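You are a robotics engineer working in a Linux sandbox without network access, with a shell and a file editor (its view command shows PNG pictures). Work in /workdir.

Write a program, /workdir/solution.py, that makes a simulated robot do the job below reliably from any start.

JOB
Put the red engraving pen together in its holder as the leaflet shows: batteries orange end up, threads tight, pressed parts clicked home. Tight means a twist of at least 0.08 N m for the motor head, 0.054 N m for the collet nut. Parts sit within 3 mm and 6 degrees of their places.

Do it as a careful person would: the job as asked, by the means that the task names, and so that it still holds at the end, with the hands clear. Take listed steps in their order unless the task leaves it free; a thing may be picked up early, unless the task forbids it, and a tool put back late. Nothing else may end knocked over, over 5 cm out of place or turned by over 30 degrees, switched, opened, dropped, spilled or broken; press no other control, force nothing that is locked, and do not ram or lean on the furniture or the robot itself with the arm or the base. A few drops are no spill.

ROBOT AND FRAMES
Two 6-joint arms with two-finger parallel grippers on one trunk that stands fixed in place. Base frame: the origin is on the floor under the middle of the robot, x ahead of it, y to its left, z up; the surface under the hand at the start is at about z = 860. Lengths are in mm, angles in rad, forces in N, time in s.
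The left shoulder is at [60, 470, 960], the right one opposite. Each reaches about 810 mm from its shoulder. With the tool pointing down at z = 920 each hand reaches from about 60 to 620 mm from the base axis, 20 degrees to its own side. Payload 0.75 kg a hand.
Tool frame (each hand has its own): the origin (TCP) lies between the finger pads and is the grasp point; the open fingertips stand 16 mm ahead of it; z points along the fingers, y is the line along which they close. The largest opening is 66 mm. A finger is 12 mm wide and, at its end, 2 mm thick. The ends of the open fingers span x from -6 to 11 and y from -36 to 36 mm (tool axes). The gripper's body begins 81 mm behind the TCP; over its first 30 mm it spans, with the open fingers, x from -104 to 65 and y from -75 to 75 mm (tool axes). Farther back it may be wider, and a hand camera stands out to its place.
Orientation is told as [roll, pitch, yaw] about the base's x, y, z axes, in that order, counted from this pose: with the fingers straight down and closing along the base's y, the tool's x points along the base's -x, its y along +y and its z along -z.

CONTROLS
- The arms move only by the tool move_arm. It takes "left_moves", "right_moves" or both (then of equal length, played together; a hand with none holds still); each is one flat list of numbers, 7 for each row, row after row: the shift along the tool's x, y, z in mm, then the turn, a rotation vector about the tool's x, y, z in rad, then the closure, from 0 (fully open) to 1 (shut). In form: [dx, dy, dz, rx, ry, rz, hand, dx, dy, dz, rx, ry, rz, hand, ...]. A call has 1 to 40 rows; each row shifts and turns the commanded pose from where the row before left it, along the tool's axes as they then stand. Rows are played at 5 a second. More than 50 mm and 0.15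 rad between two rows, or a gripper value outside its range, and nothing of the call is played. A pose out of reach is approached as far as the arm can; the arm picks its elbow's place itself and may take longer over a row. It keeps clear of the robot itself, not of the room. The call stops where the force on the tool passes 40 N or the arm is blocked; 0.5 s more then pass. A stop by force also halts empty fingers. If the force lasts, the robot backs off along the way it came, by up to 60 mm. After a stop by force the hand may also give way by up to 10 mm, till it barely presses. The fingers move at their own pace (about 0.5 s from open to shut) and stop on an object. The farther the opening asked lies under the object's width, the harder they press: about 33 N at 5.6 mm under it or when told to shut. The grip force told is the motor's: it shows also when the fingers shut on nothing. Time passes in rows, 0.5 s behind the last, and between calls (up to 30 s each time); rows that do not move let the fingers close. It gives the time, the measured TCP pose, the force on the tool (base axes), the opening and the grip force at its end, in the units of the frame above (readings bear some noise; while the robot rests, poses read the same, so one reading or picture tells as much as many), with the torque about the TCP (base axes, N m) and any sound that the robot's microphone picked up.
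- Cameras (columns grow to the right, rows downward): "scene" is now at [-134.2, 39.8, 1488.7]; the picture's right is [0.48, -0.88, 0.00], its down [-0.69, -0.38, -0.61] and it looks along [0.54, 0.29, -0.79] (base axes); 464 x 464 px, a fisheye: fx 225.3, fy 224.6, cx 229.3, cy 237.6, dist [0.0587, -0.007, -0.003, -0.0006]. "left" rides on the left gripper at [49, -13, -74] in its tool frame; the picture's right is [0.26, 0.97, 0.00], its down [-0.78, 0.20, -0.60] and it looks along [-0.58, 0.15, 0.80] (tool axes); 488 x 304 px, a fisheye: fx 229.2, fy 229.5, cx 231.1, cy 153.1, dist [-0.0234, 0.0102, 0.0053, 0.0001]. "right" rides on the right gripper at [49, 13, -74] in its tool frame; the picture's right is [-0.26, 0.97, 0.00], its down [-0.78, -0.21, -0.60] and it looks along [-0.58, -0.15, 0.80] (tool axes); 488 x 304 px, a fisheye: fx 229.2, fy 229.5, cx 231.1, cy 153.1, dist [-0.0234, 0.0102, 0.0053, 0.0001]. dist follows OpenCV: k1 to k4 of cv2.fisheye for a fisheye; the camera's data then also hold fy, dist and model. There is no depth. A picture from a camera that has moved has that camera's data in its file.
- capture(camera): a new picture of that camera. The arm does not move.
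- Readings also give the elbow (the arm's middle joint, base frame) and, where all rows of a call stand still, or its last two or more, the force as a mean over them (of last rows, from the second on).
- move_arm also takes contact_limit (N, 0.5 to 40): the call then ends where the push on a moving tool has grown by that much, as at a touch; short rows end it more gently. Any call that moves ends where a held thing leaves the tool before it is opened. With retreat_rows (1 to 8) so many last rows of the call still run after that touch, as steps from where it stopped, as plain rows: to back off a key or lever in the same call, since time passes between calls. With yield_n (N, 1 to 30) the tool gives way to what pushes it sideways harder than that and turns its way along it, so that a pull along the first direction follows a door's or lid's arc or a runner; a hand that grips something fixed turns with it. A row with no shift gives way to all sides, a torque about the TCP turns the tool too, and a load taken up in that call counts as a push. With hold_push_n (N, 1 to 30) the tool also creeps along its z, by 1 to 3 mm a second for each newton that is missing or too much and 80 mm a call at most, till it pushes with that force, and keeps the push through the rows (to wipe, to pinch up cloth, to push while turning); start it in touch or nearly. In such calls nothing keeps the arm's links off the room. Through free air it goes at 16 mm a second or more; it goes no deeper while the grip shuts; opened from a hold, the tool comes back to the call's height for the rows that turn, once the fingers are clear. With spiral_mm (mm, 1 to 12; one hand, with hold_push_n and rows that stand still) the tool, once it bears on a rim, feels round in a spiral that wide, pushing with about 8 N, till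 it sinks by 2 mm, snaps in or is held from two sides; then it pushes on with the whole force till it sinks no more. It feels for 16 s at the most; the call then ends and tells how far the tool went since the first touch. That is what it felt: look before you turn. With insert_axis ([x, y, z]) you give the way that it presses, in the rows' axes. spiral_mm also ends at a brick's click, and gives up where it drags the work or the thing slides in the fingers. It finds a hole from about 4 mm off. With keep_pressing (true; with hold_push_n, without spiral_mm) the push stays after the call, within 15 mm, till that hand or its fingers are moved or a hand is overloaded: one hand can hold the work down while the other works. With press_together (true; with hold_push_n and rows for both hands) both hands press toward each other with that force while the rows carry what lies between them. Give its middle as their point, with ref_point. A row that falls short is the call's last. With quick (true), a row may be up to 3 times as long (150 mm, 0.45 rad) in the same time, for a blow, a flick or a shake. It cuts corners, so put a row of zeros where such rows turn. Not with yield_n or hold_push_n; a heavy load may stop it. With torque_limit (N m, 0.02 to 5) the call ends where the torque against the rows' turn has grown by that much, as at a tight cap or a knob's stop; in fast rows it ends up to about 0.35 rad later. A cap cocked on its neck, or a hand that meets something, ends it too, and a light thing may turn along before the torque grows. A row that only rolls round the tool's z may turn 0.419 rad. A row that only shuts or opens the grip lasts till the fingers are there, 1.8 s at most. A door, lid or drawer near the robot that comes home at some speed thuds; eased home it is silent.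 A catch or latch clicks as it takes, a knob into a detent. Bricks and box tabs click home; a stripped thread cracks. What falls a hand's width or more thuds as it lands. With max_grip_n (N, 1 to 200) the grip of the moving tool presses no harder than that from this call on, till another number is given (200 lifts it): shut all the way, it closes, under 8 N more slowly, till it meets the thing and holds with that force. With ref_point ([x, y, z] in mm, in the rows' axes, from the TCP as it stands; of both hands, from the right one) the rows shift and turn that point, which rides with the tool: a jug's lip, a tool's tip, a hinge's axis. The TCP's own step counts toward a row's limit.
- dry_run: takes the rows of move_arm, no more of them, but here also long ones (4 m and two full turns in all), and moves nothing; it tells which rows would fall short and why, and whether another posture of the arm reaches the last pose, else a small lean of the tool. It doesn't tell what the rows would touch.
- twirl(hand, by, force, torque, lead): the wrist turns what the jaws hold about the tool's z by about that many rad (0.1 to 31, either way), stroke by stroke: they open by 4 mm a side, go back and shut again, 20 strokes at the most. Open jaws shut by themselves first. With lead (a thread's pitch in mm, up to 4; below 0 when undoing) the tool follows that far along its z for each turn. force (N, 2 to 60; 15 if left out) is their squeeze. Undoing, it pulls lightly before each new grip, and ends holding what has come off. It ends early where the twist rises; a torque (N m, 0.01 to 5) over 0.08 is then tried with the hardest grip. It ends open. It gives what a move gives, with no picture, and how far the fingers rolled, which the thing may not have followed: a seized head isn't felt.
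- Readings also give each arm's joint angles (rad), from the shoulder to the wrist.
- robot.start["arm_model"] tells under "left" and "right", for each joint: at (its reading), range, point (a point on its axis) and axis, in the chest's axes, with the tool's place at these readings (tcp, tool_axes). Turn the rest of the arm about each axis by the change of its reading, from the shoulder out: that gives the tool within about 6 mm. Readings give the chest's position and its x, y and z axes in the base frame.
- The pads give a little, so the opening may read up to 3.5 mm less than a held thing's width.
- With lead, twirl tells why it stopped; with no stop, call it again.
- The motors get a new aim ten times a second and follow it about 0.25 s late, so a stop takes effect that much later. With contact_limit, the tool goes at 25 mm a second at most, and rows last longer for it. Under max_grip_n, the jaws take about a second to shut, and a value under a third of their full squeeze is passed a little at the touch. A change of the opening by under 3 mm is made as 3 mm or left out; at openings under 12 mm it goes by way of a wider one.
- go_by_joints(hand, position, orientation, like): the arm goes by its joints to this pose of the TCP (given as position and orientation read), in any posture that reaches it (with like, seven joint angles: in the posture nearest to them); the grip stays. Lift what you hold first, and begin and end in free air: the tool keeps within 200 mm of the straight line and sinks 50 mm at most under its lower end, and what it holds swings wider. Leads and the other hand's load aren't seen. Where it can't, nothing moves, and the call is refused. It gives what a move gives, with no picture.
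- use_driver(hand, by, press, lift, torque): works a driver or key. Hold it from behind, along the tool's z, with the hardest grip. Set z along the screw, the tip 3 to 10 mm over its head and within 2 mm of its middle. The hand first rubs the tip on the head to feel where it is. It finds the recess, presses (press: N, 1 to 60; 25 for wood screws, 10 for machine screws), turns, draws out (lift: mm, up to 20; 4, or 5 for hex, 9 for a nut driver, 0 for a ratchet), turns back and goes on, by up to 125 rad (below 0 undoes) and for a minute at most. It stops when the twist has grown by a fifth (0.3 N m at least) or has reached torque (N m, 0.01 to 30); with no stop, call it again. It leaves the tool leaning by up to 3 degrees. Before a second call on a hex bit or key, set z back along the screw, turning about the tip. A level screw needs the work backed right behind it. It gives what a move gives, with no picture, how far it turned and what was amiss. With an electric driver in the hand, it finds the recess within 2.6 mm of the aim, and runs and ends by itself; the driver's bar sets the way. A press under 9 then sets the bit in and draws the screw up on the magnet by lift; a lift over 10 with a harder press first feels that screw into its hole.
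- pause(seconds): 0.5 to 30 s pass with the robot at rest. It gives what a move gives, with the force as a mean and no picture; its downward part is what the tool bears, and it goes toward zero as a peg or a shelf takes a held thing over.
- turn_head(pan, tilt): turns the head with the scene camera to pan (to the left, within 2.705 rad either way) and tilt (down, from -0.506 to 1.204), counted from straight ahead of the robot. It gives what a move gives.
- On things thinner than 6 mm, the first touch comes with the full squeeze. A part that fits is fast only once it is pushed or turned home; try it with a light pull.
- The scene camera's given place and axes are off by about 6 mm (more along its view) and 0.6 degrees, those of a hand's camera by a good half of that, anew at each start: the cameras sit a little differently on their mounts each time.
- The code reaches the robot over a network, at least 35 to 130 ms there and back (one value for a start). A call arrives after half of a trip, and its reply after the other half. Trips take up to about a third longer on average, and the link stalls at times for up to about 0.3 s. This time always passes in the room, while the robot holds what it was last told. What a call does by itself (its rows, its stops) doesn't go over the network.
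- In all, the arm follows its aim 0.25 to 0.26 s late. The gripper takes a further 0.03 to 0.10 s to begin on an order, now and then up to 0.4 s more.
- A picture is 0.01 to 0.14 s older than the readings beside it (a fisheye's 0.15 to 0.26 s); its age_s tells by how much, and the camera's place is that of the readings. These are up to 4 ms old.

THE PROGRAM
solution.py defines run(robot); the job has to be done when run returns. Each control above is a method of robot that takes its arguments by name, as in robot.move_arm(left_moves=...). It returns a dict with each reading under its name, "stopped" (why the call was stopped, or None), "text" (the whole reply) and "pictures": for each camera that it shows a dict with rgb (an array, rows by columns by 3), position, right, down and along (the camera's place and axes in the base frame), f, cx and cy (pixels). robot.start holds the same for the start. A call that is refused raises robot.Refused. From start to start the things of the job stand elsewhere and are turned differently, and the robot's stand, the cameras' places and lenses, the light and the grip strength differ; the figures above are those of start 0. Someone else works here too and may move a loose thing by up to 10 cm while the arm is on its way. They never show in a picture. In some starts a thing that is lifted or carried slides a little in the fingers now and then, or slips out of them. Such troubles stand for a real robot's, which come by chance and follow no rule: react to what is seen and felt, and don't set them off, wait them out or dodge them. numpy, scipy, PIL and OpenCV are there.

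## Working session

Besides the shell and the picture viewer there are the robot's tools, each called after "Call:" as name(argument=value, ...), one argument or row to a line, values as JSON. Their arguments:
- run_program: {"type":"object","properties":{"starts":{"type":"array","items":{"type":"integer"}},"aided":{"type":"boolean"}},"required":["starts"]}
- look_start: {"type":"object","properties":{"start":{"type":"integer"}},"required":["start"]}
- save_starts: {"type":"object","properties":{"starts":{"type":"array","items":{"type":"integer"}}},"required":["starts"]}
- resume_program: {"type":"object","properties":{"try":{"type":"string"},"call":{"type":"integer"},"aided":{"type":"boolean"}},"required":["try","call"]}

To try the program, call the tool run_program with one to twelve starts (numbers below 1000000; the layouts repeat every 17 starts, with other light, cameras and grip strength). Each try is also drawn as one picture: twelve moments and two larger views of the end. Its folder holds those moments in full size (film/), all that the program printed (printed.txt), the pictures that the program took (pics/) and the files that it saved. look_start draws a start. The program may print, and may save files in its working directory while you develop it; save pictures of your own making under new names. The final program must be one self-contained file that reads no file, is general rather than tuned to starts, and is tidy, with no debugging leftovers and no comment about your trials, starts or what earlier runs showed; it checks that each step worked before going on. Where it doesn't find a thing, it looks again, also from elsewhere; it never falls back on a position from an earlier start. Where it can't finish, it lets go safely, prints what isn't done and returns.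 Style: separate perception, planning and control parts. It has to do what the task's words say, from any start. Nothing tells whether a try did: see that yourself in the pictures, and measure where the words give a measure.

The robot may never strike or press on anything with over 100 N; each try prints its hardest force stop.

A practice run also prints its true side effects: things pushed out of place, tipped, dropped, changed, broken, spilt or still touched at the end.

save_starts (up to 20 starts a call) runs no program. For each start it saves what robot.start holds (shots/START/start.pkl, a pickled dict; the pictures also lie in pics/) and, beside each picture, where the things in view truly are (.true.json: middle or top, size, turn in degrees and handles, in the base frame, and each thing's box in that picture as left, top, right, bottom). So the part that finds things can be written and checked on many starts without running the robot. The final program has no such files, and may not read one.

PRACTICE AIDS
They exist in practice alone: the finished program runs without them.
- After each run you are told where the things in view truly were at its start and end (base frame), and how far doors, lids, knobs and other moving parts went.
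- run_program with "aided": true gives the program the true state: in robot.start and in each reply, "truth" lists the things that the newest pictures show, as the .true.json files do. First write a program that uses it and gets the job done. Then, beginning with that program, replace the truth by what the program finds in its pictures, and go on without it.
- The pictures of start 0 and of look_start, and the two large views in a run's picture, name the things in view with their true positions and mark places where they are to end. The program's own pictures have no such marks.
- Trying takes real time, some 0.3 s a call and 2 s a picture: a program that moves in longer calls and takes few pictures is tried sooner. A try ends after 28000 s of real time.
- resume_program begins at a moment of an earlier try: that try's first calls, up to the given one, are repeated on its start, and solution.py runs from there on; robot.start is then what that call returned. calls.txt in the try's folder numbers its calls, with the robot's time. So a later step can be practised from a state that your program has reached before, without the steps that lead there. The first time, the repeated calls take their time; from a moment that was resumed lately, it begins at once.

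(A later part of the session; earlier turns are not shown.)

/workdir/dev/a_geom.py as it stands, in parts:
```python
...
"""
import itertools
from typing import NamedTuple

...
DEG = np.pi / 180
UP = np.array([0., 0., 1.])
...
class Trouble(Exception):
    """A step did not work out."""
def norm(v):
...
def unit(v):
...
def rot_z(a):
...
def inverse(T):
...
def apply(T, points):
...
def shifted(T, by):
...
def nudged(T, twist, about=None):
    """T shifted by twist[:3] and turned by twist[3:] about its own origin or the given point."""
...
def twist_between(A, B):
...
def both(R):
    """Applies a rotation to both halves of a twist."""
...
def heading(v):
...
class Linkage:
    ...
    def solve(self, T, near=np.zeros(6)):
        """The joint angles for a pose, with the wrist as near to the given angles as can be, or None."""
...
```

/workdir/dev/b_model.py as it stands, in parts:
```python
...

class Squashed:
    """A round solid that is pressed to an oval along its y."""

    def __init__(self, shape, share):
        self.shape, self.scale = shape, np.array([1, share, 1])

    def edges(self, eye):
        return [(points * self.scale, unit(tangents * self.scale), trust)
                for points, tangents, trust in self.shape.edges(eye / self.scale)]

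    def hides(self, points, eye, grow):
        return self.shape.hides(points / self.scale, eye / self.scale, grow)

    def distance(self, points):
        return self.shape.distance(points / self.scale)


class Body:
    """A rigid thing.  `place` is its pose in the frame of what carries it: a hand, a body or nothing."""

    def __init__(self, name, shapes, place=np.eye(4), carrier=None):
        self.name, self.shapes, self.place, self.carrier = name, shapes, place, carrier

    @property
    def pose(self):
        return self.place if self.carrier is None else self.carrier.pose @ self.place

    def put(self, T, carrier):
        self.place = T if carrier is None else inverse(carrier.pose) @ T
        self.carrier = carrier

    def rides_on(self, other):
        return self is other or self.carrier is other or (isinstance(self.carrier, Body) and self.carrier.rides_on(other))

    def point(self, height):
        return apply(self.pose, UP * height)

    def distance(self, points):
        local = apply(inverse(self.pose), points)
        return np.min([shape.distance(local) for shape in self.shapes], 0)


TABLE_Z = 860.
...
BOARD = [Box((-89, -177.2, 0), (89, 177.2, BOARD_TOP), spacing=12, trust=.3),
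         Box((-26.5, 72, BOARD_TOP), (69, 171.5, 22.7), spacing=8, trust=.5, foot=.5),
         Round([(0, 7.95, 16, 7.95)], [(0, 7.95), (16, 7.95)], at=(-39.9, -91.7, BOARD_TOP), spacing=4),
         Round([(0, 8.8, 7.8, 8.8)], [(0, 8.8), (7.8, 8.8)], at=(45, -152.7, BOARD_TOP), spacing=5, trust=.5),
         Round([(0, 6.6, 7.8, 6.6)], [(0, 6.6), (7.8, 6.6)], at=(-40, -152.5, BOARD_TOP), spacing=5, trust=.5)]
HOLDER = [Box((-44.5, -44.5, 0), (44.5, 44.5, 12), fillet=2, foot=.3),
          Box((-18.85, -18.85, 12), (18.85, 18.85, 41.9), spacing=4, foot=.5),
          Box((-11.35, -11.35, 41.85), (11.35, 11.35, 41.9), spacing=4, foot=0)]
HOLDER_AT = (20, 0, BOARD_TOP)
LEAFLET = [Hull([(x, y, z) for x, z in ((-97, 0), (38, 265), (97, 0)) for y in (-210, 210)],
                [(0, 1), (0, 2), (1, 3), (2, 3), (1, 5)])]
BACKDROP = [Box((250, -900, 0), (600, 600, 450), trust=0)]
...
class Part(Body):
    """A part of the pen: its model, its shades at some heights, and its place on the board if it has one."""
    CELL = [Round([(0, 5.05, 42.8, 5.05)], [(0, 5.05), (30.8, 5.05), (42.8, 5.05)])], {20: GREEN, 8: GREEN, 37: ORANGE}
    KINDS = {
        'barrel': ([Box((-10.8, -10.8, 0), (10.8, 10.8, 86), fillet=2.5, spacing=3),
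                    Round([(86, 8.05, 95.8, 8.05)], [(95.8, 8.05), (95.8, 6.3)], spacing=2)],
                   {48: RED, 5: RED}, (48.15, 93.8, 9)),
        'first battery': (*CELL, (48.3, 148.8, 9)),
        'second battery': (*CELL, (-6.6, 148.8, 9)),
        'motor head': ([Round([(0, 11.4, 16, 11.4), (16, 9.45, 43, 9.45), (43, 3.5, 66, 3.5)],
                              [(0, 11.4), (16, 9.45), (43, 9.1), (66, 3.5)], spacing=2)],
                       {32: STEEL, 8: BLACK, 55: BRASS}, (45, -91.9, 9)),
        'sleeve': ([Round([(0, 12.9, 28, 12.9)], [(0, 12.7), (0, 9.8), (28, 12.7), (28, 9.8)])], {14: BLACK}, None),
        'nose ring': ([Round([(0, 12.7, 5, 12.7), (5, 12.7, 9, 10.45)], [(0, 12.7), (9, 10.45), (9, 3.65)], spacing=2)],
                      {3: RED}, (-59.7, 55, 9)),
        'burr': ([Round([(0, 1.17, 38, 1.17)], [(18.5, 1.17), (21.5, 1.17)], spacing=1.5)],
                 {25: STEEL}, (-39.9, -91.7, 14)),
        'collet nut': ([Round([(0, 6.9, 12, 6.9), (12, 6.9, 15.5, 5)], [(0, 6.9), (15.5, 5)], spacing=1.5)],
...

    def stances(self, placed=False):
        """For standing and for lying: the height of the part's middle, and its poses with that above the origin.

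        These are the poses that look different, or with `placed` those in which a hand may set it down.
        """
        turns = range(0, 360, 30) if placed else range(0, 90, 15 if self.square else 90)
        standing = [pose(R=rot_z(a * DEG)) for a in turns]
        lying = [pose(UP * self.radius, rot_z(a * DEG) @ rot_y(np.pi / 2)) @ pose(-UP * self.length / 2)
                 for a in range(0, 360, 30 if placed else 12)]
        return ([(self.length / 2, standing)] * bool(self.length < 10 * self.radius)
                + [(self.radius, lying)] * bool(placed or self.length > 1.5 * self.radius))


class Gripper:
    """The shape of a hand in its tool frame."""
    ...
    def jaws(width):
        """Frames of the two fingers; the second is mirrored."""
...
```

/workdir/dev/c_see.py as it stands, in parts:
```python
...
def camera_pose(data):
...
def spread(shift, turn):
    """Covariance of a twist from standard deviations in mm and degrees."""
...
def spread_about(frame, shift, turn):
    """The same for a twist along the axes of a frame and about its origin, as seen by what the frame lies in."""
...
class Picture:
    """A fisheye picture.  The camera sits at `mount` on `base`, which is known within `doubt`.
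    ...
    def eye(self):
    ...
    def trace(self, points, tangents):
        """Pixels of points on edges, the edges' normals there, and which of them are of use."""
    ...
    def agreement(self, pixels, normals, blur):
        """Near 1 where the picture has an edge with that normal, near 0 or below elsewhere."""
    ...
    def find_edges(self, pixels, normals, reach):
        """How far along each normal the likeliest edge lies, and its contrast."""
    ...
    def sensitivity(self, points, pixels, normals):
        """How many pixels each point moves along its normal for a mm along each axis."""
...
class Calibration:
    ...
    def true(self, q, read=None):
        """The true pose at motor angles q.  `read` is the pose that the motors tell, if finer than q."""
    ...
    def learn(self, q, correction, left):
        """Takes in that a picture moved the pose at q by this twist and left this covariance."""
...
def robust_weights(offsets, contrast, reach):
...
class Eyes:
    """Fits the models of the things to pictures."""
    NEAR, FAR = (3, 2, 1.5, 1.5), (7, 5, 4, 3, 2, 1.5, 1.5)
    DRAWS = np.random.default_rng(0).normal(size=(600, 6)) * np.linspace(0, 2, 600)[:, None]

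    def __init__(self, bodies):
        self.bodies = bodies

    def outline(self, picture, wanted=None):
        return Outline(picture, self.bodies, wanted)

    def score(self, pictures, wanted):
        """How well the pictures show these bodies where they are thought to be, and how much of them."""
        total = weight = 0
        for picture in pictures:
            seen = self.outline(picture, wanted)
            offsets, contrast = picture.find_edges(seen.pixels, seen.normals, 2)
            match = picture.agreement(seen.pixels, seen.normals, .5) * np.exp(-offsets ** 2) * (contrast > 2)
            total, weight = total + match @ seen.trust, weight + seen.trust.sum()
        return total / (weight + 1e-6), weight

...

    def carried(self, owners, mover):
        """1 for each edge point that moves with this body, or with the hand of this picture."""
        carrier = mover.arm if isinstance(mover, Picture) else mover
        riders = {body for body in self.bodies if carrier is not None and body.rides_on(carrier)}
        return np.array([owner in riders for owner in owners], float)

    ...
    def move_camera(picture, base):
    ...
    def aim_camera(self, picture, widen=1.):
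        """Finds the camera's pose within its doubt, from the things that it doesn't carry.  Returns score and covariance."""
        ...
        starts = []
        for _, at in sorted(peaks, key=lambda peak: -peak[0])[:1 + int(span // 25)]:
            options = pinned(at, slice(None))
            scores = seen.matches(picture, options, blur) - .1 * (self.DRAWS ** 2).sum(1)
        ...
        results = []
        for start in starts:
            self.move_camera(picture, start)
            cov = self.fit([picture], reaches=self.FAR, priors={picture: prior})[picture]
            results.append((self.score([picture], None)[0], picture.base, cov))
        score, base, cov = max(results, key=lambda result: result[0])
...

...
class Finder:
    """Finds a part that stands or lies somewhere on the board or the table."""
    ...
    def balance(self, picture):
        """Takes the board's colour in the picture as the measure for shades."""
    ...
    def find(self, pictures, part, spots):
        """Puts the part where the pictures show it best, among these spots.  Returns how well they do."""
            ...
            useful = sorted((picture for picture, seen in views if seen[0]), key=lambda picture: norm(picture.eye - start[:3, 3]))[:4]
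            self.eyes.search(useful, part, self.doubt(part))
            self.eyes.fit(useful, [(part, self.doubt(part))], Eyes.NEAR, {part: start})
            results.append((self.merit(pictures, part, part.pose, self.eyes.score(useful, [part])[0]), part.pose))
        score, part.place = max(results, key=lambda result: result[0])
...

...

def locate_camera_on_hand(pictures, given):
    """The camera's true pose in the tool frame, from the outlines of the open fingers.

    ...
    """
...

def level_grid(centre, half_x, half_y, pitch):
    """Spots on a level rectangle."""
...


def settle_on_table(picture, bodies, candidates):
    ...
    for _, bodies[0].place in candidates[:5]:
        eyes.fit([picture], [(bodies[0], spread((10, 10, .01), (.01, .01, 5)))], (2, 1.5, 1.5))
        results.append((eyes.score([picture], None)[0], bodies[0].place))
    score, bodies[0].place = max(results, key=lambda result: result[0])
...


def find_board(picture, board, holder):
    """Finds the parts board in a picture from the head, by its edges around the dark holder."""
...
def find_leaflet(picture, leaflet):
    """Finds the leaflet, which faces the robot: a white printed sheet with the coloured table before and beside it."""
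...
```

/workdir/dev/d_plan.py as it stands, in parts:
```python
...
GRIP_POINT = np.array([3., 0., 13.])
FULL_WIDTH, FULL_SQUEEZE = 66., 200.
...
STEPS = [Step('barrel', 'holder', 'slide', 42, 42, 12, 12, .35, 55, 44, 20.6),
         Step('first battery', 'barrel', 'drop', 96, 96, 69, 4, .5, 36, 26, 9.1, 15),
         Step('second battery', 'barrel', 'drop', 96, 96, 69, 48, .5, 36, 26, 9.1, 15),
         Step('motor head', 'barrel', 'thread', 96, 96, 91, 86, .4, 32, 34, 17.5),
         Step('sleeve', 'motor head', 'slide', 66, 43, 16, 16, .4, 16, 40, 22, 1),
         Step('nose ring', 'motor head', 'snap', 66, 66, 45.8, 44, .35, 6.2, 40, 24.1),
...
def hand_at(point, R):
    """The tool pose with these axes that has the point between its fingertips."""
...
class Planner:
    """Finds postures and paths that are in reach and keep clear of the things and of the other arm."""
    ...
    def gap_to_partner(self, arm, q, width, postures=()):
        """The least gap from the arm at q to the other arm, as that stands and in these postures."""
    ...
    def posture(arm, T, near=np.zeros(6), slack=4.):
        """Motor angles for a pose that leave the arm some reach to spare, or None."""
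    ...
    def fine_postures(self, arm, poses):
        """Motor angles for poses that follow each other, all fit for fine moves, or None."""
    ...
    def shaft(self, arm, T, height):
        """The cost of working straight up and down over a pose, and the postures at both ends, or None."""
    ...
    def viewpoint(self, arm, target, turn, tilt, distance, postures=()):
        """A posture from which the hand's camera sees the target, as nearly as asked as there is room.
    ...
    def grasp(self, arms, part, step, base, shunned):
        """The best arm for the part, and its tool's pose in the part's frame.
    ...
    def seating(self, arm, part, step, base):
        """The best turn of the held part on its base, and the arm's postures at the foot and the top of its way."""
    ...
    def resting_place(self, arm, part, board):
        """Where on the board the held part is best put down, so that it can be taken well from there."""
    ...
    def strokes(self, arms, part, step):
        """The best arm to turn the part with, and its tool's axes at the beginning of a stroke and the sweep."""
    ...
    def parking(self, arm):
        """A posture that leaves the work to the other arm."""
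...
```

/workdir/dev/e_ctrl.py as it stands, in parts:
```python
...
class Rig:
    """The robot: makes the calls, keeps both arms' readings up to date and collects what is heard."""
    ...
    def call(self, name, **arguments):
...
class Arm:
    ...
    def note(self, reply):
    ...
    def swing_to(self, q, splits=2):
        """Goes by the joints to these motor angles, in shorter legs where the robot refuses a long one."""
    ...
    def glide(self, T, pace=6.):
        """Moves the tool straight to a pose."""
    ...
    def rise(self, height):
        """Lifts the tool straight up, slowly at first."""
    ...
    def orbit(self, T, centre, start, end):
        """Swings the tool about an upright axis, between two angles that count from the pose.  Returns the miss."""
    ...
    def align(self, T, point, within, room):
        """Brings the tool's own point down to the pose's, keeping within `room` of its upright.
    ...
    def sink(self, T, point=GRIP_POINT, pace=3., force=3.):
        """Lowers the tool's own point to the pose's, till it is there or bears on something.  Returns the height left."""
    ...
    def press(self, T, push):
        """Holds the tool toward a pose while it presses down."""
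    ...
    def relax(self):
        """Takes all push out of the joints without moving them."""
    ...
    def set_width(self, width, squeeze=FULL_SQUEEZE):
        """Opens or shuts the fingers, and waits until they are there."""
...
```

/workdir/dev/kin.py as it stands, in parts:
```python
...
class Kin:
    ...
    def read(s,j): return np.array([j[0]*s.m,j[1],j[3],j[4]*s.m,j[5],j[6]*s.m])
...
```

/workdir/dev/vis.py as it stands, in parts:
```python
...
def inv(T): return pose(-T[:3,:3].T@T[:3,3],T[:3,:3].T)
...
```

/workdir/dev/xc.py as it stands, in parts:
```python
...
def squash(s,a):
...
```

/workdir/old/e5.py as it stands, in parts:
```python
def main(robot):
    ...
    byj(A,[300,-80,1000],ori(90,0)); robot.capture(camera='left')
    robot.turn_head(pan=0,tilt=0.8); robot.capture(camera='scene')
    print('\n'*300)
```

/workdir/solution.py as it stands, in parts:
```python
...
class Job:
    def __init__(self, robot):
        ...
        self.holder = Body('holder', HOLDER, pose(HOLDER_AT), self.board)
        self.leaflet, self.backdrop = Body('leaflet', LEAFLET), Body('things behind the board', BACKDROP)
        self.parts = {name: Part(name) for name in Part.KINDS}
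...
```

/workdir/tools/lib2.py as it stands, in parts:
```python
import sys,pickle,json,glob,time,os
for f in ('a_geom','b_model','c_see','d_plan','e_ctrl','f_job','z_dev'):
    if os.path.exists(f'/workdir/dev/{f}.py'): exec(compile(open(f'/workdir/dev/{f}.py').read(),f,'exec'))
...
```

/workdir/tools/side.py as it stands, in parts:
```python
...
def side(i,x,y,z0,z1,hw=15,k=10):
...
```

```bash
cd /workdir && cat > dev/f_job.py <<'E'
# ======================================================================================================
# The job
# ======================================================================================================

class Workplace:
    """What is known of the things on the table, and the moves and pictures that keep it up to date."""
    SEEN = .22

    def __init__(self, robot):
        self.rig = Rig(robot)
        self.arms = self.rig.arms
        self.board = Body('board', BOARD)
        self.holder = Body('holder', HOLDER, pose(HOLDER_AT), self.board)
        self.leaflet, self.backdrop = Body('leaflet', LEAFLET), Body('things behind the board', BACKDROP)
        self.things = {'holder': self.holder, **{name: Part(name) for name in Part.KINDS}}
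        self.bodies = [self.board, self.holder]
        for name in Part.KINDS:
            part = self.things[name]
            if part.home:
                part.place, part.carrier = pose(part.home), self.board
                self.bodies.append(part)
        self.eyes = Eyes(self.bodies)
        self.finder, self.planner = Finder(self.eyes, self.board), Planner(self.bodies, [self.leaflet, self.backdrop])

    def move(self, arm, goal):
        for q in self.planner.route(arm, goal):
            arm.swing_to(q)

    def park(self, arm):
        goal = self.planner.parking(arm)
        if np.abs(goal - arm.q).max() > .1:
            self.move(arm, goal)

    def travel(self, arm, goal, later=()):
        """Takes the arm to a posture.  The other arm makes way for that, and for the later postures."""
        if min(self.planner.gap_to_partner(arm, q, FULL_WIDTH) for q in (goal, *later)) < 20:
            self.park(arm.partner)
        try:
            route = self.planner.route(arm, goal)
        except Trouble:
            self.park(arm.partner)
            route = self.planner.route(arm, goal)
        for q in route:
            arm.swing_to(q)

    def find_furniture(self, data):
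        """Finds the board and the leaflet with the head's camera, which looks about until both show well."""
        searches = {self.board: lambda picture: find_board(picture, self.board, self.holder) / .3,
                    self.leaflet: lambda picture: find_leaflet(picture, self.leaflet) / .27}
        best = {body: (0., body.place) for body in searches}
        for gaze in (None, (0, .9), (-.5, .8), (.5, .8), (0, .6), (-.25, 1.1)):
            if gaze:
                self.rig.call('turn_head', pan=gaze[0], tilt=gaze[1])
                data = self.rig.call('capture', camera='scene')['pictures']['scene']
            picture = Picture(data, camera_pose(data), np.eye(4), spread(.01, .001))
            for body, search in searches.items():
                if best[body][0] < 1:
                    best[body] = max(best[body], (search(picture), body.place), key=lambda found: found[0])
                body.place = best[body][1]
            if min(score for score, _ in best.values()) >= 1:
                break
        if best[self.board][0] < .6:
            raise Trouble('the parts board is not to be seen')
        self.backdrop.place = pose(self.board.place[:3, 3])

    def glance(self, arm, target, turn, tilt, distance):
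        """Looks at the target from about there.  Returns a list with the picture if its place could be told."""
        try:
            self.travel(arm, self.planner.viewpoint(arm, target, turn, tilt, distance))
        except Trouble:
            return []
        picture = arm.picture()
        if arm.mount is arm.given_mount:
            mount, found = locate_camera_on_hand(picture)
            if found < .7:
                return []
            arm.mount = picture.mount = mount
        score, cov = self.eyes.aim_camera(picture)
        for widen in (.5, 1.5):
            if score < .5:
                score, cov = self.eyes.aim_camera(picture, widen)
        if score < .33:
            return []
        arm.learn(cov)
        self.finder.balance(picture)
        return [picture]

    def calibrate(self, arm):
        """Learns how the arm's readings are off from three views of the board."""
        pictures = []
        for view in ((0, 15, 260), (-35, 35, 220), (35, 25, 220), (0, 35, 300), (-20, 5, 220), (20, 45, 190)):
            pictures += self.glance(arm, self.holder.point(20), *view)
            if len(pictures) == 3:
                return pictures
        raise Trouble(f'the {arm.side} hand\'s camera cannot make out the board')

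    def survey(self):
        """Finds everything, and calibrates both arms on the way."""
        self.find_furniture(self.rig.robot.start['pictures']['scene'])
        pictures = []
        for arm in self.arms:
            self.park(arm.partner)
            pictures += self.calibrate(arm)
            for view in ((0, 5, 240), (-35, 30, 210)):
                pictures += self.glance(arm, apply(self.board.pose, (0, -160, 15)), *view)
            Eyes(self.bodies + [self.leaflet]).refine(pictures, self.leaflet, spread((8, 8, .01), (.01, .01, 2)))
        for name, part in self.things.items():
            if part not in self.bodies:
                self.search(part, pictures)

    def search(self, part, pictures=()):
        """Finds a part that may be anywhere on or about the board, and makes sure of it from close by."""
        spots, pictures = level_grid(self.board.point(0), 180, 280, 2.5), list(pictures)
        targets = [apply(self.board.pose, (x, y, 15)) for x, y in ((0, 0), (0, -170), (0, 170), (120, 0), (-100, 0))]
        for attempt, target in enumerate(targets):
            if part in self.bodies:
                self.bodies.remove(part)
            for arm in self.arms if attempt or not pictures else ():
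                pictures += self.glance(arm, target, 0, 5, 260) + self.glance(arm, target, -35 * arm.linkage.mirror, 25, 220)
            if self.finder.find(pictures, part, spots):
                self.bodies.append(part)
                if self.inspect(part):
                    return
                spots = spots[norm((spots - part.middle)[:, :2]) > 15]
        if part in self.bodies:
            self.bodies.remove(part)
        raise Trouble(f'the {part.name} is not to be found')

    def inspect(self, part):
        """Looks at a loose part from close by.  Returns whether it is there."""
        target, pictures = part.middle, []
        near, far = sorted(self.arms, key=lambda arm: norm(target - arm.linkage.shoulder))
        for arm, turn in ((near, -40), (near, 40), (far, 0), (near, 0)):
            if len(pictures) < 2:
                pictures += self.glance(arm, target, turn, 15, 135)
        return self.finder.find(pictures, part, level_grid(target, 12, 12, 1.5)) > .15

    def doubt(self, body):
        """The covariance of a body's pose between two looks, and the pose about which it holds."""
        if body is self.holder:
            return spread((.6, .6, .03), (.03, .03, .8)), body.place
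        if body.carrier in self.arms:
            return spread_about(inverse(body.place) @ pose(GRIP_POINT), (.7, .3, .7), (.7, 3, .7)), body.place
        if body.carrier is self.holder:
            square = np.round(heading(body.place[:, 0]) / (np.pi / 2)) * np.pi / 2
            return spread_about(pose(UP * 15), (.15, .15, .1), (.8, .8, 2.5)), pose(UP * STEPS[0].seat, rot_z(square))
        if isinstance(body.carrier, Part):
            return spread((.2, .2, 2), (.5, .5, .1)), body.place
        return spread_about(pose(UP * body.length / 2, body.pose[:3, :3].T), (1, 1, .3), (.7, .7, 3)), body.place

    def look(self, arms, part, base=None):
        """Fits the part, and what bears the base, to new pictures from these hands.  Returns how well the part shows."""
        self.rig.call('pause', seconds=.5)
        pictures = [arm.picture() for arm in arms]
        bearers = [body for body in (self.holder, self.things['barrel']) if base and base.rides_on(body)]
        loose = {body: self.doubt(body) for body in bearers + [part]}
        loose.update({picture: (picture.doubt, picture.base) for picture in pictures})
        for picture in pictures:
            self.eyes.aim_camera(picture)
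        for body in bearers + [part]:
            self.eyes.search(pictures, body, loose[body][0])
        covs = self.eyes.fit(pictures, loose)
        score = self.eyes.score(pictures, [part])
        if score < .35:
            place = part.place
            self.eyes.refine(pictures, part, loose[part][0] * 16)
            if self.eyes.score(pictures, [part]) < score + .08:
                part.place = place
        for arm, picture in zip(arms, pictures):
            if self.eyes.score([picture]) > self.SEEN:
                arm.learn(covs[picture])
        return self.eyes.score(pictures, [part])


E
cat > dev/g_run.py <<'E'
class Job:
    """The leaflet's steps: each part is taken, put on its base, made fast and checked."""
    ATTEMPTS = 6
    THREAD_TURNS = 3

    def __init__(self, robot):
        self.place = Workplace(robot)
        self.arms, self.planner = self.place.arms, self.place.planner
        self.shunned, self.turn = [], None

    def do(self, step):
        part, base = self.place.things[step.part], self.place.things[step.base]
        self.shunned = []
        for attempt in range(self.ATTEMPTS):
            try:
                if part not in self.place.bodies:
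                    self.place.search(part)
                if part.carrier not in (base, *self.arms):
                    self.take(part, step, base)
                if part.carrier is not base:
                    self.put_on(part.carrier, part, step, base)
                if step.fastening == 'thread':
                    self.screw(part, step, base)
                return self.check(part, step, base)
            except Trouble:
                if attempt == self.ATTEMPTS - 1:
                    raise
                self.recover(part, step)

    def approach(self, arm, part, grip, opening, base=None):
        """Brings the open fingers down around the part.  `grip` is the tool's pose in the part's frame."""
        def over(height):
            return shifted(part.pose @ grip, UP * height)

        highest = max(body.top for body in self.place.bodies[2:] if body is part or (base and body.rides_on(base)))
        clear = highest - apply(over(0), GRIP_POINT)[2] + 10
        postures = self.planner.fine_postures(arm, [over(0), over(clear + 22)])
        if not postures:
            raise Trouble(f'the {arm.side} hand cannot get at the {part.name}')
        self.place.travel(arm, postures[1], postures[:1])
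        arm.set_width(opening)
        arm.glide(over(clear))
        if self.place.look([arm], part, base) < self.place.SEEN:
            if not base:
                self.place.bodies.remove(part)
            raise Trouble(f'the {part.name} is not where it was')
        arm.glide(over(4))
        arm.align(over(4), GRIP_POINT, .8, np.clip(opening / 2 - part.radius - 2, 2, 5))
        if arm.sink(over(0)) > 3:
            raise Trouble(f'the fingers do not get around the {part.name}')

    def take(self, part, step, base):
        try:
            arm, grip = self.planner.grasp(self.arms, part, step, base, self.shunned)
        except Trouble:
            arm, grip = self.planner.grasp(self.arms, part, step, None, self.shunned)
        self.shunned.append((arm, (part.pose @ grip)[:3, :3]))
        self.approach(arm, part, grip, step.opening)
        arm.set_width(0, step.squeeze)
        part.put(part.pose, arm)
        self.feel(arm, part, step)
        self.place.look([arm], part)
        arm.rise(50)
        self.feel(arm, part, step)

    def feel(self, arm, part, step):
        """Makes sure that the fingers hold the part, and notes how far they squash it."""
        if not .5 * step.width < arm.width < step.width + 4:
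            raise Trouble(f'the {part.name} is not in the fingers')
        if part.name == 'sleeve':
            part.squash(arm.pose[:3, 1], arm.width + .6)

    def watch(self, arm, part, step, base):
        """Sees with both cameras where the held part and its base are."""
        self.feel(arm, part, step)
        if self.place.look(self.arms, part, base) < self.place.SEEN:
            raise Trouble(f'the {part.name} does not show in the fingers')

    def put_on(self, arm, part, step, base):
        """Brings the held part to its base, feels it in and pushes it home."""
        turn, (low, high) = self.planner.seating(arm, part, step, base)

        def at(height):
            return base.pose @ pose(UP * height, rot_z(turn)) @ inverse(part.place)

        self.place.travel(arm, high, [low])
        target = base.point(step.mouth - 15)
        self.place.move(arm.partner, self.planner.viewpoint(arm.partner, target, 0, 50, 165, [low, high]))
        self.watch(arm, part, step, base)
        for offset in ((0, 0), (0, 0), (1, 0), (-1, 0), (0, 1), (0, -1), (1.5, 1.5), (-1.5, -1.5)):
            arm.glide(at(step.mouth + 8))
            self.watch(arm, part, step, base)
            goal = shifted(at(step.mouth + 3), np.r_[offset, 0] * 2 * step.play)
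            arm.align(goal, part.place[:3, 3], step.play, 5 if step.mouth == step.top else 3)
            if arm.sink(shifted(goal, -8 * UP), part.place[:3, 3]) > 1:
                self.watch(arm, part, step, base)
            if (inverse(base.pose) @ part.pose)[2, 3] < step.mouth - 1:
                if arm.sink(at(step.rest - 1), part.place[:3, 3], 5, 9) < 3:
                    break
        else:
            raise Trouble(f'the {part.name} does not go on')
        if step.fastening == 'snap':
            self.snap(arm, part, at(step.seat))
        self.release(arm, part, step, base)

    def snap(self, arm, part, home):
        self.place.rig.heard = ''
        for push in (6, 12, 17, 22, 28, 34):
            arm.press(home, push)
            if self.place.rig.heard:
                return
        raise Trouble(f'the {part.name} does not click home')

    def release(self, arm, part, step, base):
        """Lets go of the part, which is then the base's, and draws the hand out."""
        arm.relax()
        arm.set_width(step.opening)
        part.put(part.pose, base)
        part.shapes = part.whole
        self.withdraw(arm)

    def withdraw(self, arm):
        """Lifts the hand above the things that stand under it, and opens it if it is empty."""
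        tip = apply(arm.pose, GRIP_POINT)
        load = [body for body in self.place.bodies if body.carrier is arm]
        lowest = min([tip[2]] + [apply(body.pose, body.skin)[:, 2].min() for body in load])
        tops = [body.top for body in self.place.bodies[2:] if body not in load and norm((body.middle - tip)[:2]) < 45]
        height = max(tops + [TABLE_Z + 40]) + 22 - lowest
        if height > 3:
            arm.rise(height)
        if not load:
            arm.set_width(FULL_WIDTH)

    def screw(self, part, step, base):
        """Turns the part home stroke by stroke, until the fingers slip on it."""
        arm, R, sweep = self.planner.strokes(self.arms, part, step)
        self.place.park(arm.partner)
        part.place = pose(UP * part.place[2, 3])
        self.approach(arm, part, inverse(part.pose) @ hand_at(part.point(step.grip), R), step.opening, base)
        squeeze, last_squeeze = (19, 30) if part.name == 'motor head' else (15, None)
        needed, seated = int(self.THREAD_TURNS * 2 * np.pi / (.9 * sweep)), 0
        for stroke in range(needed + 8):
            self.stroke(arm, part, step, R, sweep, squeeze)
            if stroke % 3 == 1 or stroke >= needed - 3:
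                self.place.look([arm], part, base)
                part.place = pose(UP * part.place[2, 3])
            seated += stroke >= needed - 2 and part.place[2, 3] < step.seat + .5
            if seated == 3:
                break
        if last_squeeze and seated:
            self.stroke(arm, part, step, R, 25 * DEG, last_squeeze)
        self.withdraw(arm)
        if not seated:
            raise Trouble(f'the {part.name} does not screw down')

    @staticmethod
    def stroke(arm, part, step, R, sweep, squeeze):
        """Grips, turns clockwise with a little push, lets go and swings back."""
        centre = part.point(step.grip)
        T = hand_at(centre, R)
        arm.set_width(0, squeeze)
        miss = arm.orbit(shifted(T, -.8 * UP), centre, 0, -sweep)
        arm.set_width(step.opening)
        arm.bias[:3] += (miss * [1, 1, 0] + arm.orbit(T, centre, -sweep, 0)) / 4

    def check(self, part, step, base):
        """Makes sure that the part sits where the leaflet has it."""
        dropped = step.fastening == 'drop'
        place = part.place = pose(UP * (step.rest if dropped else step.seat), rot_z(heading(part.place[:, 0])))
        shows = self.place.look(self.arms, part, base) > self.place.SEEN
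        if dropped and not shows:
            self.place.bodies.remove(part)
        elif shows and not dropped and part.place[2, 3] < step.seat + 2.5:
            part.place = part.place if part.square else place
        else:
            if step.fastening != 'thread' or not shows:
                part.put(part.pose, None)
            raise Trouble(f'the {part.name} does not sit in its place')

    def recover(self, part, step):
        """Gets the hands clear after trouble.  A part that is still held is put down, to be taken anew."""
        for arm in self.arms:
            if part.carrier is arm and not .5 * step.width < arm.width < step.width + 4:
                part.put(part.pose, None)
                part.shapes = part.whole
            if arm.closure == 1 and part.carrier is not arm:
                arm.relax()
                arm.set_width(step.opening)
            self.withdraw(arm)
        if part.carrier in self.arms:
            self.put_down(part.carrier, part, step)

    def put_down(self, arm, part, step):
        T = self.planner.resting_place(arm, part, self.place.board) @ inverse(part.place)
        low, high = self.planner.shaft(arm, T, 50)[1]
        self.place.travel(arm, high, [low])
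        self.place.look([arm], part)
        arm.glide(shifted(T, 8 * UP))
        arm.sink(shifted(T, -4 * UP), force=0)
        self.release(arm, part, step, self.place.board)


def run(robot):
    job, left = Job(robot), list(STEPS)
    try:
        job.place.survey()
        while left:
            job.do(left[0])
            left.pop(0)
    except Trouble as trouble:
        print(f'Not done, since {trouble}:', ', '.join(step.part for step in left))
    for arm in job.arms:
        job.place.park(arm)
E
python - <<'E'
s=open('dev/c_see.py').read()
a=s.index("    def score(self"); b=s.index("    def carried(self")
s=s[:a]+'''    def score(self, pictures, wanted=None):
        """How well the pictures show these bodies, or all, where they are thought to be: from about 0 to 0.7."""
        total, weight = 0., 1.
        for picture in pictures:
            seen = self.outline(picture, wanted)
            offsets, contrast = picture.find_edges(seen.pixels, seen.normals, 2)
            match = picture.agreement(seen.pixels, seen.normals, .5) * np.exp(-offsets ** 2) * (contrast > 2)
            total, weight = total + match @ seen.trust, weight + seen.trust.sum()
        return total / weight

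    def fit(self, pictures, loose, reaches=NEAR):
        """Moves the loose cameras and bodies until the models' edges lie on those of the pictures.

        `loose` gives for each picture or body a covariance, a body's in its own frame, and the pose about
        which that holds.  Returns the covariance of each after the fit.
        """
        size = 6 * len(loose)
        for reach in reaches:
            H, b = np.zeros((size, size)), np.zeros(size)
            frames = [mover.base if isinstance(mover, Picture) else mover.pose for mover in loose]
            for picture in pictures:
                seen = self.outline(picture)
                offsets, contrast = picture.find_edges(seen.pixels, seen.normals, reach)
                pull = picture.sensitivity(seen.points, seen.pixels, seen.normals)
                J = np.hstack([np.hstack([pull, np.cross(seen.points - T[:3, 3], pull)])
                               * (self.carried(seen.owner, mover) - (mover is picture))[:, None]
                               for mover, T in zip(loose, frames)])
                weighted = J.T * seen.trust * robust_weights(offsets, contrast, reach)
                H, b = H + weighted @ J, b + weighted @ offsets
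            for k, (T, (mover, (cov, home))) in enumerate(zip(frames, loose.items())):
                if isinstance(mover, Body):
                    home = T @ inverse(mover.place) @ home
                    cov = both(home[:3, :3]) @ cov @ both(home[:3, :3]).T
                block, information = slice(6 * k, 6 * k + 6), np.linalg.inv(cov)
                H[block, block] += information
                b[block] += information @ twist_between(T, home)
            for mover, T, step in zip(loose, frames, np.linalg.solve(H, b).reshape(-1, 6)):
                if isinstance(mover, Body):
                    mover.place = mover.place @ inverse(T) @ nudged(T, step)
                else:
                    self.move_camera(mover, nudged(T, step))
        cov = np.linalg.inv(H)
        return {mover: cov[6 * k:6 * k + 6, 6 * k:6 * k + 6] for k, mover in enumerate(loose)}

    def refine(self, pictures, body, cov):
        """Searches for the body within the covariance and fits it, with the cameras where they are."""
        loose = {body: (cov, body.place)}
        self.search(pictures, body, cov, 2.)
        self.fit(pictures, loose, (4, *self.NEAR))

'''+s[b:]
s=s.replace("cov = self.fit([picture], reaches=self.FAR, priors={picture: prior})[picture]","cov = self.fit([picture], {picture: (picture.doubt, prior)}, self.FAR)[picture]")
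s=s.replace("self.score([picture], None)[0]","self.score([picture])")
s=s.replace("""        for picture in pictures:
            self.balance(picture)
        results""","""        results""")
s=s.replace("""            self.eyes.search(useful, part, self.doubt(part))
            self.eyes.fit(useful, [(part, self.doubt(part))], Eyes.NEAR, {part: start})
""","""            self.eyes.refine(useful, part, self.doubt(part))
""").replace("self.eyes.score(useful, [part])[0]","self.eyes.score(useful, [part])")
s=s.replace("eyes.fit([picture], [(bodies[0], spread((10, 10, .01), (.01, .01, 5)))], (2, 1.5, 1.5))","eyes.fit([picture], {bodies[0]: (spread((10, 10, .01), (.01, .01, 5)), bodies[0].place)}, (2, 1.5, 1.5))")
s=s.replace("eyes.score([picture], None)[0]","eyes.score([picture])")
a=s.index("def locate_camera_on_hand"); b=s.index("def level_grid")
s=s[:a]+'''def locate_camera_on_hand(picture):
    """The camera's true pose in the tool frame, from the outlines of the open fingers, and the share of them found."""
    rows = [(apply(jaw, start + np.subtract(end, start) * ((np.arange(n) + 1) / (n + 1))[:, None]),
             np.tile(jaw[:3, :3] @ unit(np.subtract(end, start)), (n, 1)), np.full(n, least))
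            for jaw in Gripper.jaws(picture.width) for start, end, n, least in Gripper.OUTLINE]
    points, tangents, least = (np.concatenate(column) for column in zip(*rows))
    picture, given = copy.copy(picture), picture.mount
    picture.base = np.eye(4)
    shifts = np.array(list(itertools.product(np.arange(-11, 11.1), np.arange(-7, 7.1), np.arange(-13, 13.1))))
    pixels, normals, usable = picture.trace(points - shifts[:, None], tangents)
    picture.mount = shifted(given, shifts[(picture.agreement(pixels, normals, 1.5) * usable).sum(1).argmax()])
    information = np.linalg.inv(spread(5, .25))
    for reach in Eyes.FAR[2:]:
        pixels, normals, usable = picture.trace(points, tangents)
        offsets, contrast = picture.find_edges(pixels, normals, reach)
        pull = picture.sensitivity(points, pixels, normals)
        J = -np.hstack([pull, np.cross(points - picture.eye, pull)])
        weighted = J.T * usable * (contrast > least) / (1 + (offsets / (.25 * reach)) ** 2) / .5 ** 2
        step = np.linalg.solve(information + weighted @ J,
                               information @ twist_between(picture.mount, given) + weighted @ offsets)
        picture.mount = nudged(picture.mount, step)
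    return picture.mount, ((contrast > least) & (np.abs(offsets) < .7))[usable & (least > 2)].mean()


'''+s[b:]
open('dev/c_see.py','w').write(s+'\n\n')
s=open('dev/a_geom.py').read()
s=s.replace("import itertools\n","import copy\nimport itertools\n")
open('dev/a_geom.py','w').write(s)
s=open('dev/b_model.py').read()
s=s.replace("""    def stances(self, placed""","""    def squash(self, direction, width):
        \"\"\"Notes that the part is pressed to that width along the direction.\"\"\"
        self.shapes = [Squashed(self.whole[0], heading(direction @ self.pose[:3, :3]), min(1., width / 2 / self.radius))]

    def stances(self, placed""")
a=s.index("class Squashed"); b=s.index("class Body")
s=s[:a]+'''class Squashed:
    """A round solid that is pressed to an oval along a level direction."""

    def __init__(self, shape, azimuth, share):
        self.shape, self.scale = shape, rot_z(azimuth) @ np.diag([share, 1, 1]) @ rot_z(-azimuth)
        self.back = np.linalg.inv(self.scale)

    def edges(self, eye):
        return [(points @ self.scale, unit(tangents @ self.scale), trust)
                for points, tangents, trust in self.shape.edges(eye @ self.back)]

    def hides(self, points, eye, grow):
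        return self.shape.hides(points @ self.back, eye @ self.back, grow)

    def distance(self, points):
        return self.shape.distance(points @ self.back)


'''+s[b:]
open('dev/b_model.py','w').write(s)
E
cat > dev/z_dev.py <<'E'

# ---- development harness (not part of the final program) ----
import pickle, time, traceback, io, os, sys, functools
np.set_printoptions(precision=1,suppress=True,linewidth=250)
D6=np.array([1,1,1,57.3,57.3,57.3])
class Rec:
    def __init__(s,r): s.r=r; s.start=r.start; s.Refused=r.Refused; s.n=0; s.log=[]; s.clock=r.start.get('clock',0); s.truth=r.start.get('truth')
    def __getattr__(s,name):
        f=getattr(s.r,name)
        def g(**kw):
            s.n+=1
            try: d=f(**kw)
            except s.Refused as e: print('  REFUSED',s.n,name,str(e)[:150]); s.n-=1; raise
            s.clock=d.get('clock',s.clock); s.truth=d.get('truth',s.truth); s.log.append((s.n,name,kw,{k:v for k,v in d.items() if k!='pictures'}))
            snd=[l for l in d.get('text','').split('\n') if l and not l.startswith(('left','right','clock','chest','head pan','picture','truth'))]
            if snd and name!='capture': print('  ![%d %s]'%(s.n,name),' | '.join(snd)[:300])
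            return d
        return g
REC=None
class Pk(pickle.Pickler):
    def persistent_id(s,o):
        if o is REC and o is not None: return 'robot'
        if isinstance(o,type) and globals().get(o.__name__) is o and o.__module__==Rec.__module__: return o.__name__
        if isinstance(o,dict) and o and all(isinstance(k,float) for k in o): return 'empty'
        if isinstance(o,np.ndarray) and o.dtype==np.float32 and o.ndim==3: return 'none'
class Up(pickle.Unpickler):
    def persistent_load(s,k): return REC if k=='robot' else {} if k=='empty' else None if k=='none' else globals()[k]
def dump(o,f): 
    with open(f,'wb') as h: Pk(h).dump(o)
def load(f): return Up(open(f,'rb')).load()
def revive(p): p.image=cv2.GaussianBlur(p.rgb.astype('f4'),(0,0),.7); return p
def overlay(eyes,p,sc=2,wanted=None):
    im=cv2.resize(np.ascontiguousarray(p.rgb[:,:,::-1]),None,fx=sc,fy=sc,interpolation=cv2.INTER_CUBIC); o=eyes.outline(p,wanted); off,c=p.find_edges(o.pixels,o.normals,2)
    for u,r,k in zip(o.pixels,off,c): cv2.circle(im,tuple(np.round(((u+.5)*sc-.5)*8).astype(int).tolist()),6,(0,255,0) if abs(r)<.6 and k>2 else (255,0,255),-1,cv2.LINE_AA,3)
    return np.ascontiguousarray(im[::-1,::-1]) if p.arm else im
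DEPTH=[0]
def hook(cls,name,after=None,before=None):
    f=cls.__dict__[name]; static=isinstance(f,staticmethod); f=f.__func__ if static else f
    @functools.wraps(f)
    def g(*a,**k):
        state=before(*a,**k) if before else None; n0=REC.n if REC else 0; t0=time.process_time()
        try: r=f(*a,**k)
        except Trouble as e:
            if not getattr(e,'told',0): print('  TROUBLE',REC and REC.n,name,e); e.told=1
            raise
        if after and REC:
            t=after(r,state,*a,**k)
            if t: print('%d-%d %s %s'%(n0,REC.n,name,t)+(' cpu%.0f'%(time.process_time()-t0) if time.process_time()-t0>3 else ''))
        return r
    setattr(cls,name,staticmethod(g) if static else g)
def tipdesc(T): return 't%.0f h%.0f%s'%(np.arccos(-T[2,2])/DEG,heading(T[:3,2])/DEG,'f' if T[2,0]>0 else '')
def _look(r,st,W,arms,part,base=None):
    pics=[a.latest for a in arms]; dump((W.bodies,None,pics),'v%04d_%s.pkl'%(REC.n,part.name[:4]))
    s='%s %.2f'%(part.name[:6],r)
    for a,p,T in zip(arms,pics,st[0]): s+=' %s:%.2f/%.2f%s'%(a.side[0],W.eyes.score([p]),W.eyes.score([p],[part]),twist_between(T,p.base)[:3])
    tw=twist_between(st[1],part.place); s+=' mv%.1f/%.1f'%(norm(tw[:3]),norm(tw[3:])/DEG)
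    if base: rel=inverse(base.pose)@part.pose; s+=' rel%s lean%.1f'%(rel[:3,3],np.arccos(min(1,rel[2,2]))/DEG)
    return s
def _glance(r,st,W,arm,target,*v):
    if arm.latest is st: return 'NO VIEW %s'%(v,)
    p=arm.latest; dump((W.bodies,None,[p]),'v%04d_glance.pkl'%REC.n)
    return '%s %s %.2f d%.0f %s'%(arm.side[0],'ok' if r else 'BAD',W.eyes.score([p]),norm(p.eye-target),tipdesc(p.base))
def _do(J,step):
    dump((J,REC.n),'ck_%d.pkl'%STEPS.index(step)); print('== STEP',STEPS.index(step),step.part,'call',REC.n,'t=%.0f real %.0f'%(REC.clock,time.time()-T0))
def hooks():
    hook(Workplace,'look',_look,lambda W,arms,part,base=None:([a.pose for a in arms],part.place))
    hook(Workplace,'glance',_glance,lambda W,arm,*a:arm.latest)
    hook(Workplace,'find_furniture',lambda r,s,W,*a:'%s %s'%(W.board.place[:2,3],W.leaflet.place[:2,3]))
    for n in ('search','travel','move'): hook(Workplace,n)
    hook(Finder,'find',lambda r,s,F,pics,p,spots:'%s %.2f edge %.2f rel%s t%.0f h%.0f'%(p.name,r,F.eyes.score(pics,[p]),apply(inverse(F.board.pose),p.middle),np.arccos(np.clip(p.pose[2,2],-1,1))/DEG,heading(p.pose[:3,2])/DEG))
    hook(Planner,'grasp',lambda r,s,P,arms,part,*a:'%s %s part-tilt %.0f'%(r[0].side,tipdesc(part.pose@r[1]),np.arccos(-r[1][2,2])/DEG))
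    hook(Planner,'seating',lambda r,s,P,arm,*a:tipdesc(arm.calibration.true(r[1][0])))
    hook(Planner,'strokes',lambda r,s,*a:'%s %s %.0f'%(r[0].side,tipdesc(r[1]),r[2]/DEG))
    hook(Arm,'align',lambda r,s,a,T,p,*x:'%s'%a.miss(T,p))
    hook(Arm,'sink',lambda r,s,a,T,p=GRIP_POINT,*x,**k:'%s'%a.miss(T,p))
    hook(Arm,'press',lambda r,s,a,T,f:'%d %s'%(f,a.miss(T)))
    hook(Arm,'set_width',lambda r,s,a,w,*f:w==0 and not STROKE[0] and 'width %.1f'%a.width)
    STROKE=[0]
    def _stroke(r,s,arm,part,step,R,*a): STROKE[0]=0; return 'miss%s bias%s'%(arm.miss(hand_at(part.point(step.grip),R)),arm.bias[:3])
    hook(Job,'stroke',_stroke,lambda *a:STROKE.__setitem__(0,1))
    for n in ('approach','take','put_on','screw','check','recover','put_down','snap','watch','feel'): hook(Job,n)
    hook(Job,'do',None,_do)
_run=run
def main(robot): _run(robot)
def run(robot):
    global REC,T0
    REC=Rec(robot); T0=time.time(); hooks()
    try: main(REC)
    except Exception: traceback.print_exc(file=sys.stdout)
    finally:
        pickle.dump(REC.log,open('log.pkl','wb')); print('END calls',REC.n,'t=%.0f real %.0f'%(REC.clock,time.time()-T0)); print(' '*3000)
def resume(robot,path):
    J,REC.n=load(glob.glob('/workdir/runs/%03d_*/ck_%d.pkl'%path)[0])
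    for a in J.arms: a.note(robot.start)
    return J
import glob
E
cat > mk <<'E'
#!/bin/sh
# mk [experiment] : build solution.py ("mk dev" = final program + logging)
cd /workdir/dev
if [ -n "$1" ]; then cat a_geom.py b_model.py c_see.py d_plan.py e_ctrl.py f_job.py g_run.py z_dev.py $1.py > ../solution.py
else cat a_geom.py b_model.py c_see.py d_plan.py e_ctrl.py f_job.py g_run.py > ../solution.py; fi
python -m py_compile ../solution.py
E
mv dev/xc.py dev/x30.py dev/base.py dev/kin.py dev/vis.py old/x/; echo > dev/dev.py
sed -i "s/'f_job','z_dev'/'f_job','g_run','z_dev'/" tools/lib2.py
cat > dev/x31.py <<'E'
def main(robot):
    J=Job(robot); W=J.place; insp=Workplace.inspect; find=Finder.find; last={}
    def find2(F,pics,part,spots): last[part.name]=pics; return find(F,pics,part,spots)
    Finder.find=find2
    W.survey(); dump((J,last),'close.pkl'); dump((J,REC.n),'ck_0.pkl')
E
./mk x31; python -m pyflakes solution.py 2>/dev/null | head
```

```text
(no output)
```

Call:
run_program(
  starts=[38,55],
)

```text
start 38: the program ran to its end; ended at 84 s after 34 calls; force stops 0; side effects: none; picture: runs/045_start38/film.png
truly, at the start (base frame, mm): battery barrel middle [383.0, 34.0, 917.0], turned -90.0 degrees; battery middle [383.0, 89.0, 891.0], turned -90.0 degrees; battery middle [328.0, 89.0, 891.0], turned -90.0 degrees; rubber grip sleeve middle [454.0, -198.0, 874.0], turned 161.0 degrees; motor head middle [380.0, -152.0, 902.0], turned -90.0 degrees; nose ring middle [275.0, -5.0, 873.0], turned -90.0 degrees; yellow-banded burr middle [295.0, -152.0, 893.0], turned -90.0 degrees; collet nut middle [271.0, 52.0, 877.0], turned -90.0 degrees; clear guard cap middle [205.0, -236.0, 869.0], turned 58.0 degrees; pen parts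 board middle [335.0, -60.0, 872.0], turned -90.0 degrees; assembly holder middle [355.0, -60.0, 890.0], turned -90.0 degrees; polishing cloth middle [335.0, 246.0, 861.0], its own corners [[236.0, 353.0, 861.0], [225.0, 159.0, 861.0], [422.0, 146.0, 862.0], [433.0, 340.0, 862.0]], 100% lying open; heart stencil middle [530.0, -235.0, 860.0], turned -94.0 degrees; engraving pen leaflet middle [335.0, -470.0, 993.0], turned -93.0 degrees; diamond stencil middle [535.0, -100.0, 860.0], turned -88.0 degrees; star stencil middle [535.0, -370.0, 860.0], turned -87.0 degrees
truly, at the end (base frame, mm): battery barrel middle [383.0, 34.0, 917.0], turned -90.0 degrees; battery middle [383.0, 89.0, 891.0], turned -90.0 degrees; battery middle [328.0, 89.0, 891.0], turned -90.0 degrees; rubber grip sleeve middle [454.0, -198.0, 874.0], turned 161.0 degrees; motor head middle [380.0, -152.0, 902.0], turned -90.0 degrees; nose ring middle [275.0, -5.0, 873.0], turned -90.0 degrees; yellow-banded burr middle [295.0, -152.0, 893.0], turned -90.0 degrees; collet nut middle [271.0, 52.0, 877.0], turned -90.0 degrees; clear guard cap middle [205.0, -236.0, 869.0], turned 58.0 degrees; engraving pen leaflet middle [335.0, -470.0, 993.0], turned -93.0 degrees; polishing cloth middle [335.0, 246.0, 861.0], its own corners [[236.0, 353.0, 861.0], [225.0, 159.0, 861.0], [422.0, 146.0, 862.0], [433.0, 340.0, 862.0]], 100% lying open; assembly holder middle [355.0, -60.0, 890.0], turned -90.0 degrees; pen parts board middle [335.0, -60.0, 872.0], turned -90.0 degrees; heart stencil middle [530.0, -235.0, 860.0], turned -94.0 degrees; star stencil middle [535.0, -370.0, 860.0], turned -87.0 degrees; silver polish tin lid middle [505.0, 250.0, 879.0], turned -90.0 degrees
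truly, parts that move: top left drawer unit drawer slides from 0 (shut) to 475 (open) mm: 0 at the start, 0 to 0 on the way, 0 at the end

start 55: the program ran to its end; ended at 91 s after 33 calls; force stops 0; side effects: none; picture: runs/045_start55/film.png
truly, at the start (base frame, mm): battery barrel middle [383.0, 34.0, 917.0], turned -90.0 degrees; battery middle [383.0, 89.0, 891.0], turned -90.0 degrees; battery middle [328.0, 89.0, 891.0], turned -90.0 degrees; rubber grip sleeve middle [454.0, -198.0, 874.0], turned 161.0 degrees; motor head middle [380.0, -152.0, 902.0], turned -90.0 degrees; nose ring middle [275.0, -5.0, 873.0], turned -90.0 degrees; yellow-banded burr middle [295.0, -152.0, 893.0], turned -90.0 degrees; collet nut middle [271.0, 52.0, 877.0], turned -90.0 degrees; clear guard cap middle [205.0, -236.0, 869.0], turned 58.0 degrees; pen parts board middle [335.0, -60.0, 872.0], turned -90.0 degrees; assembly holder middle [355.0, -60.0, 890.0], turned -90.0 degrees; engraving pen leaflet middle [335.0, -470.0, 993.0], turned -93.0 degrees; polishing cloth middle [335.0, 246.0, 861.0], its own corners [[236.0, 353.0, 861.0], [225.0, 159.0, 861.0], [422.0, 146.0, 862.0], [433.0, 340.0, 862.0]], 100% lying open; heart stencil middle [530.0, -235.0, 860.0], turned -94.0 degrees; leaf stencil middle [530.0, 35.0, 860.0], turned -92.0 degrees; silver polish tin lid middle [505.0, 250.0, 879.0], turned -90.0 degrees
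truly, at the end (base frame, mm): battery barrel middle [383.0, 34.0, 917.0], turned -90.0 degrees; battery middle [383.0, 89.0, 891.0], turned -90.0 degrees; battery middle [328.0, 89.0, 891.0], turned -90.0 degrees; rubber grip sleeve middle [454.0, -198.0, 874.0], turned 161.0 degrees; motor head middle [380.0, -152.0, 902.0], turned -90.0 degrees; nose ring middle [275.0, -5.0, 873.0], turned -90.0 degrees; yellow-banded burr middle [295.0, -152.0, 893.0], turned -90.0 degrees; collet nut middle [271.0, 52.0, 877.0], turned -90.0 degrees; clear guard cap middle [205.0, -236.0, 869.0], turned 58.0 degrees; engraving pen leaflet middle [335.0, -470.0, 993.0], turned -93.0 degrees; polishing cloth middle [335.0, 246.0, 861.0], its own corners [[236.0, 353.0, 861.0], [225.0, 159.0, 861.0], [422.0, 146.0, 862.0], [433.0, 340.0, 862.0]], 100% lying open; assembly holder middle [355.0, -60.0, 890.0], turned -90.0 degrees; pen parts board middle [335.0, -60.0, 872.0], turned -90.0 degrees; heart stencil middle [530.0, -235.0, 860.0], turned -94.0 degrees; star stencil middle [535.0, -370.0, 860.0], turned -87.0 degrees; silver polish tin lid middle [505.0, 250.0, 879.0], turned -90.0 degrees
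truly, parts that move: top left drawer unit drawer slides from 0 (shut) to 475 (open) mm: 0 at the start, 0 to 0 on the way, 0 at the end
```

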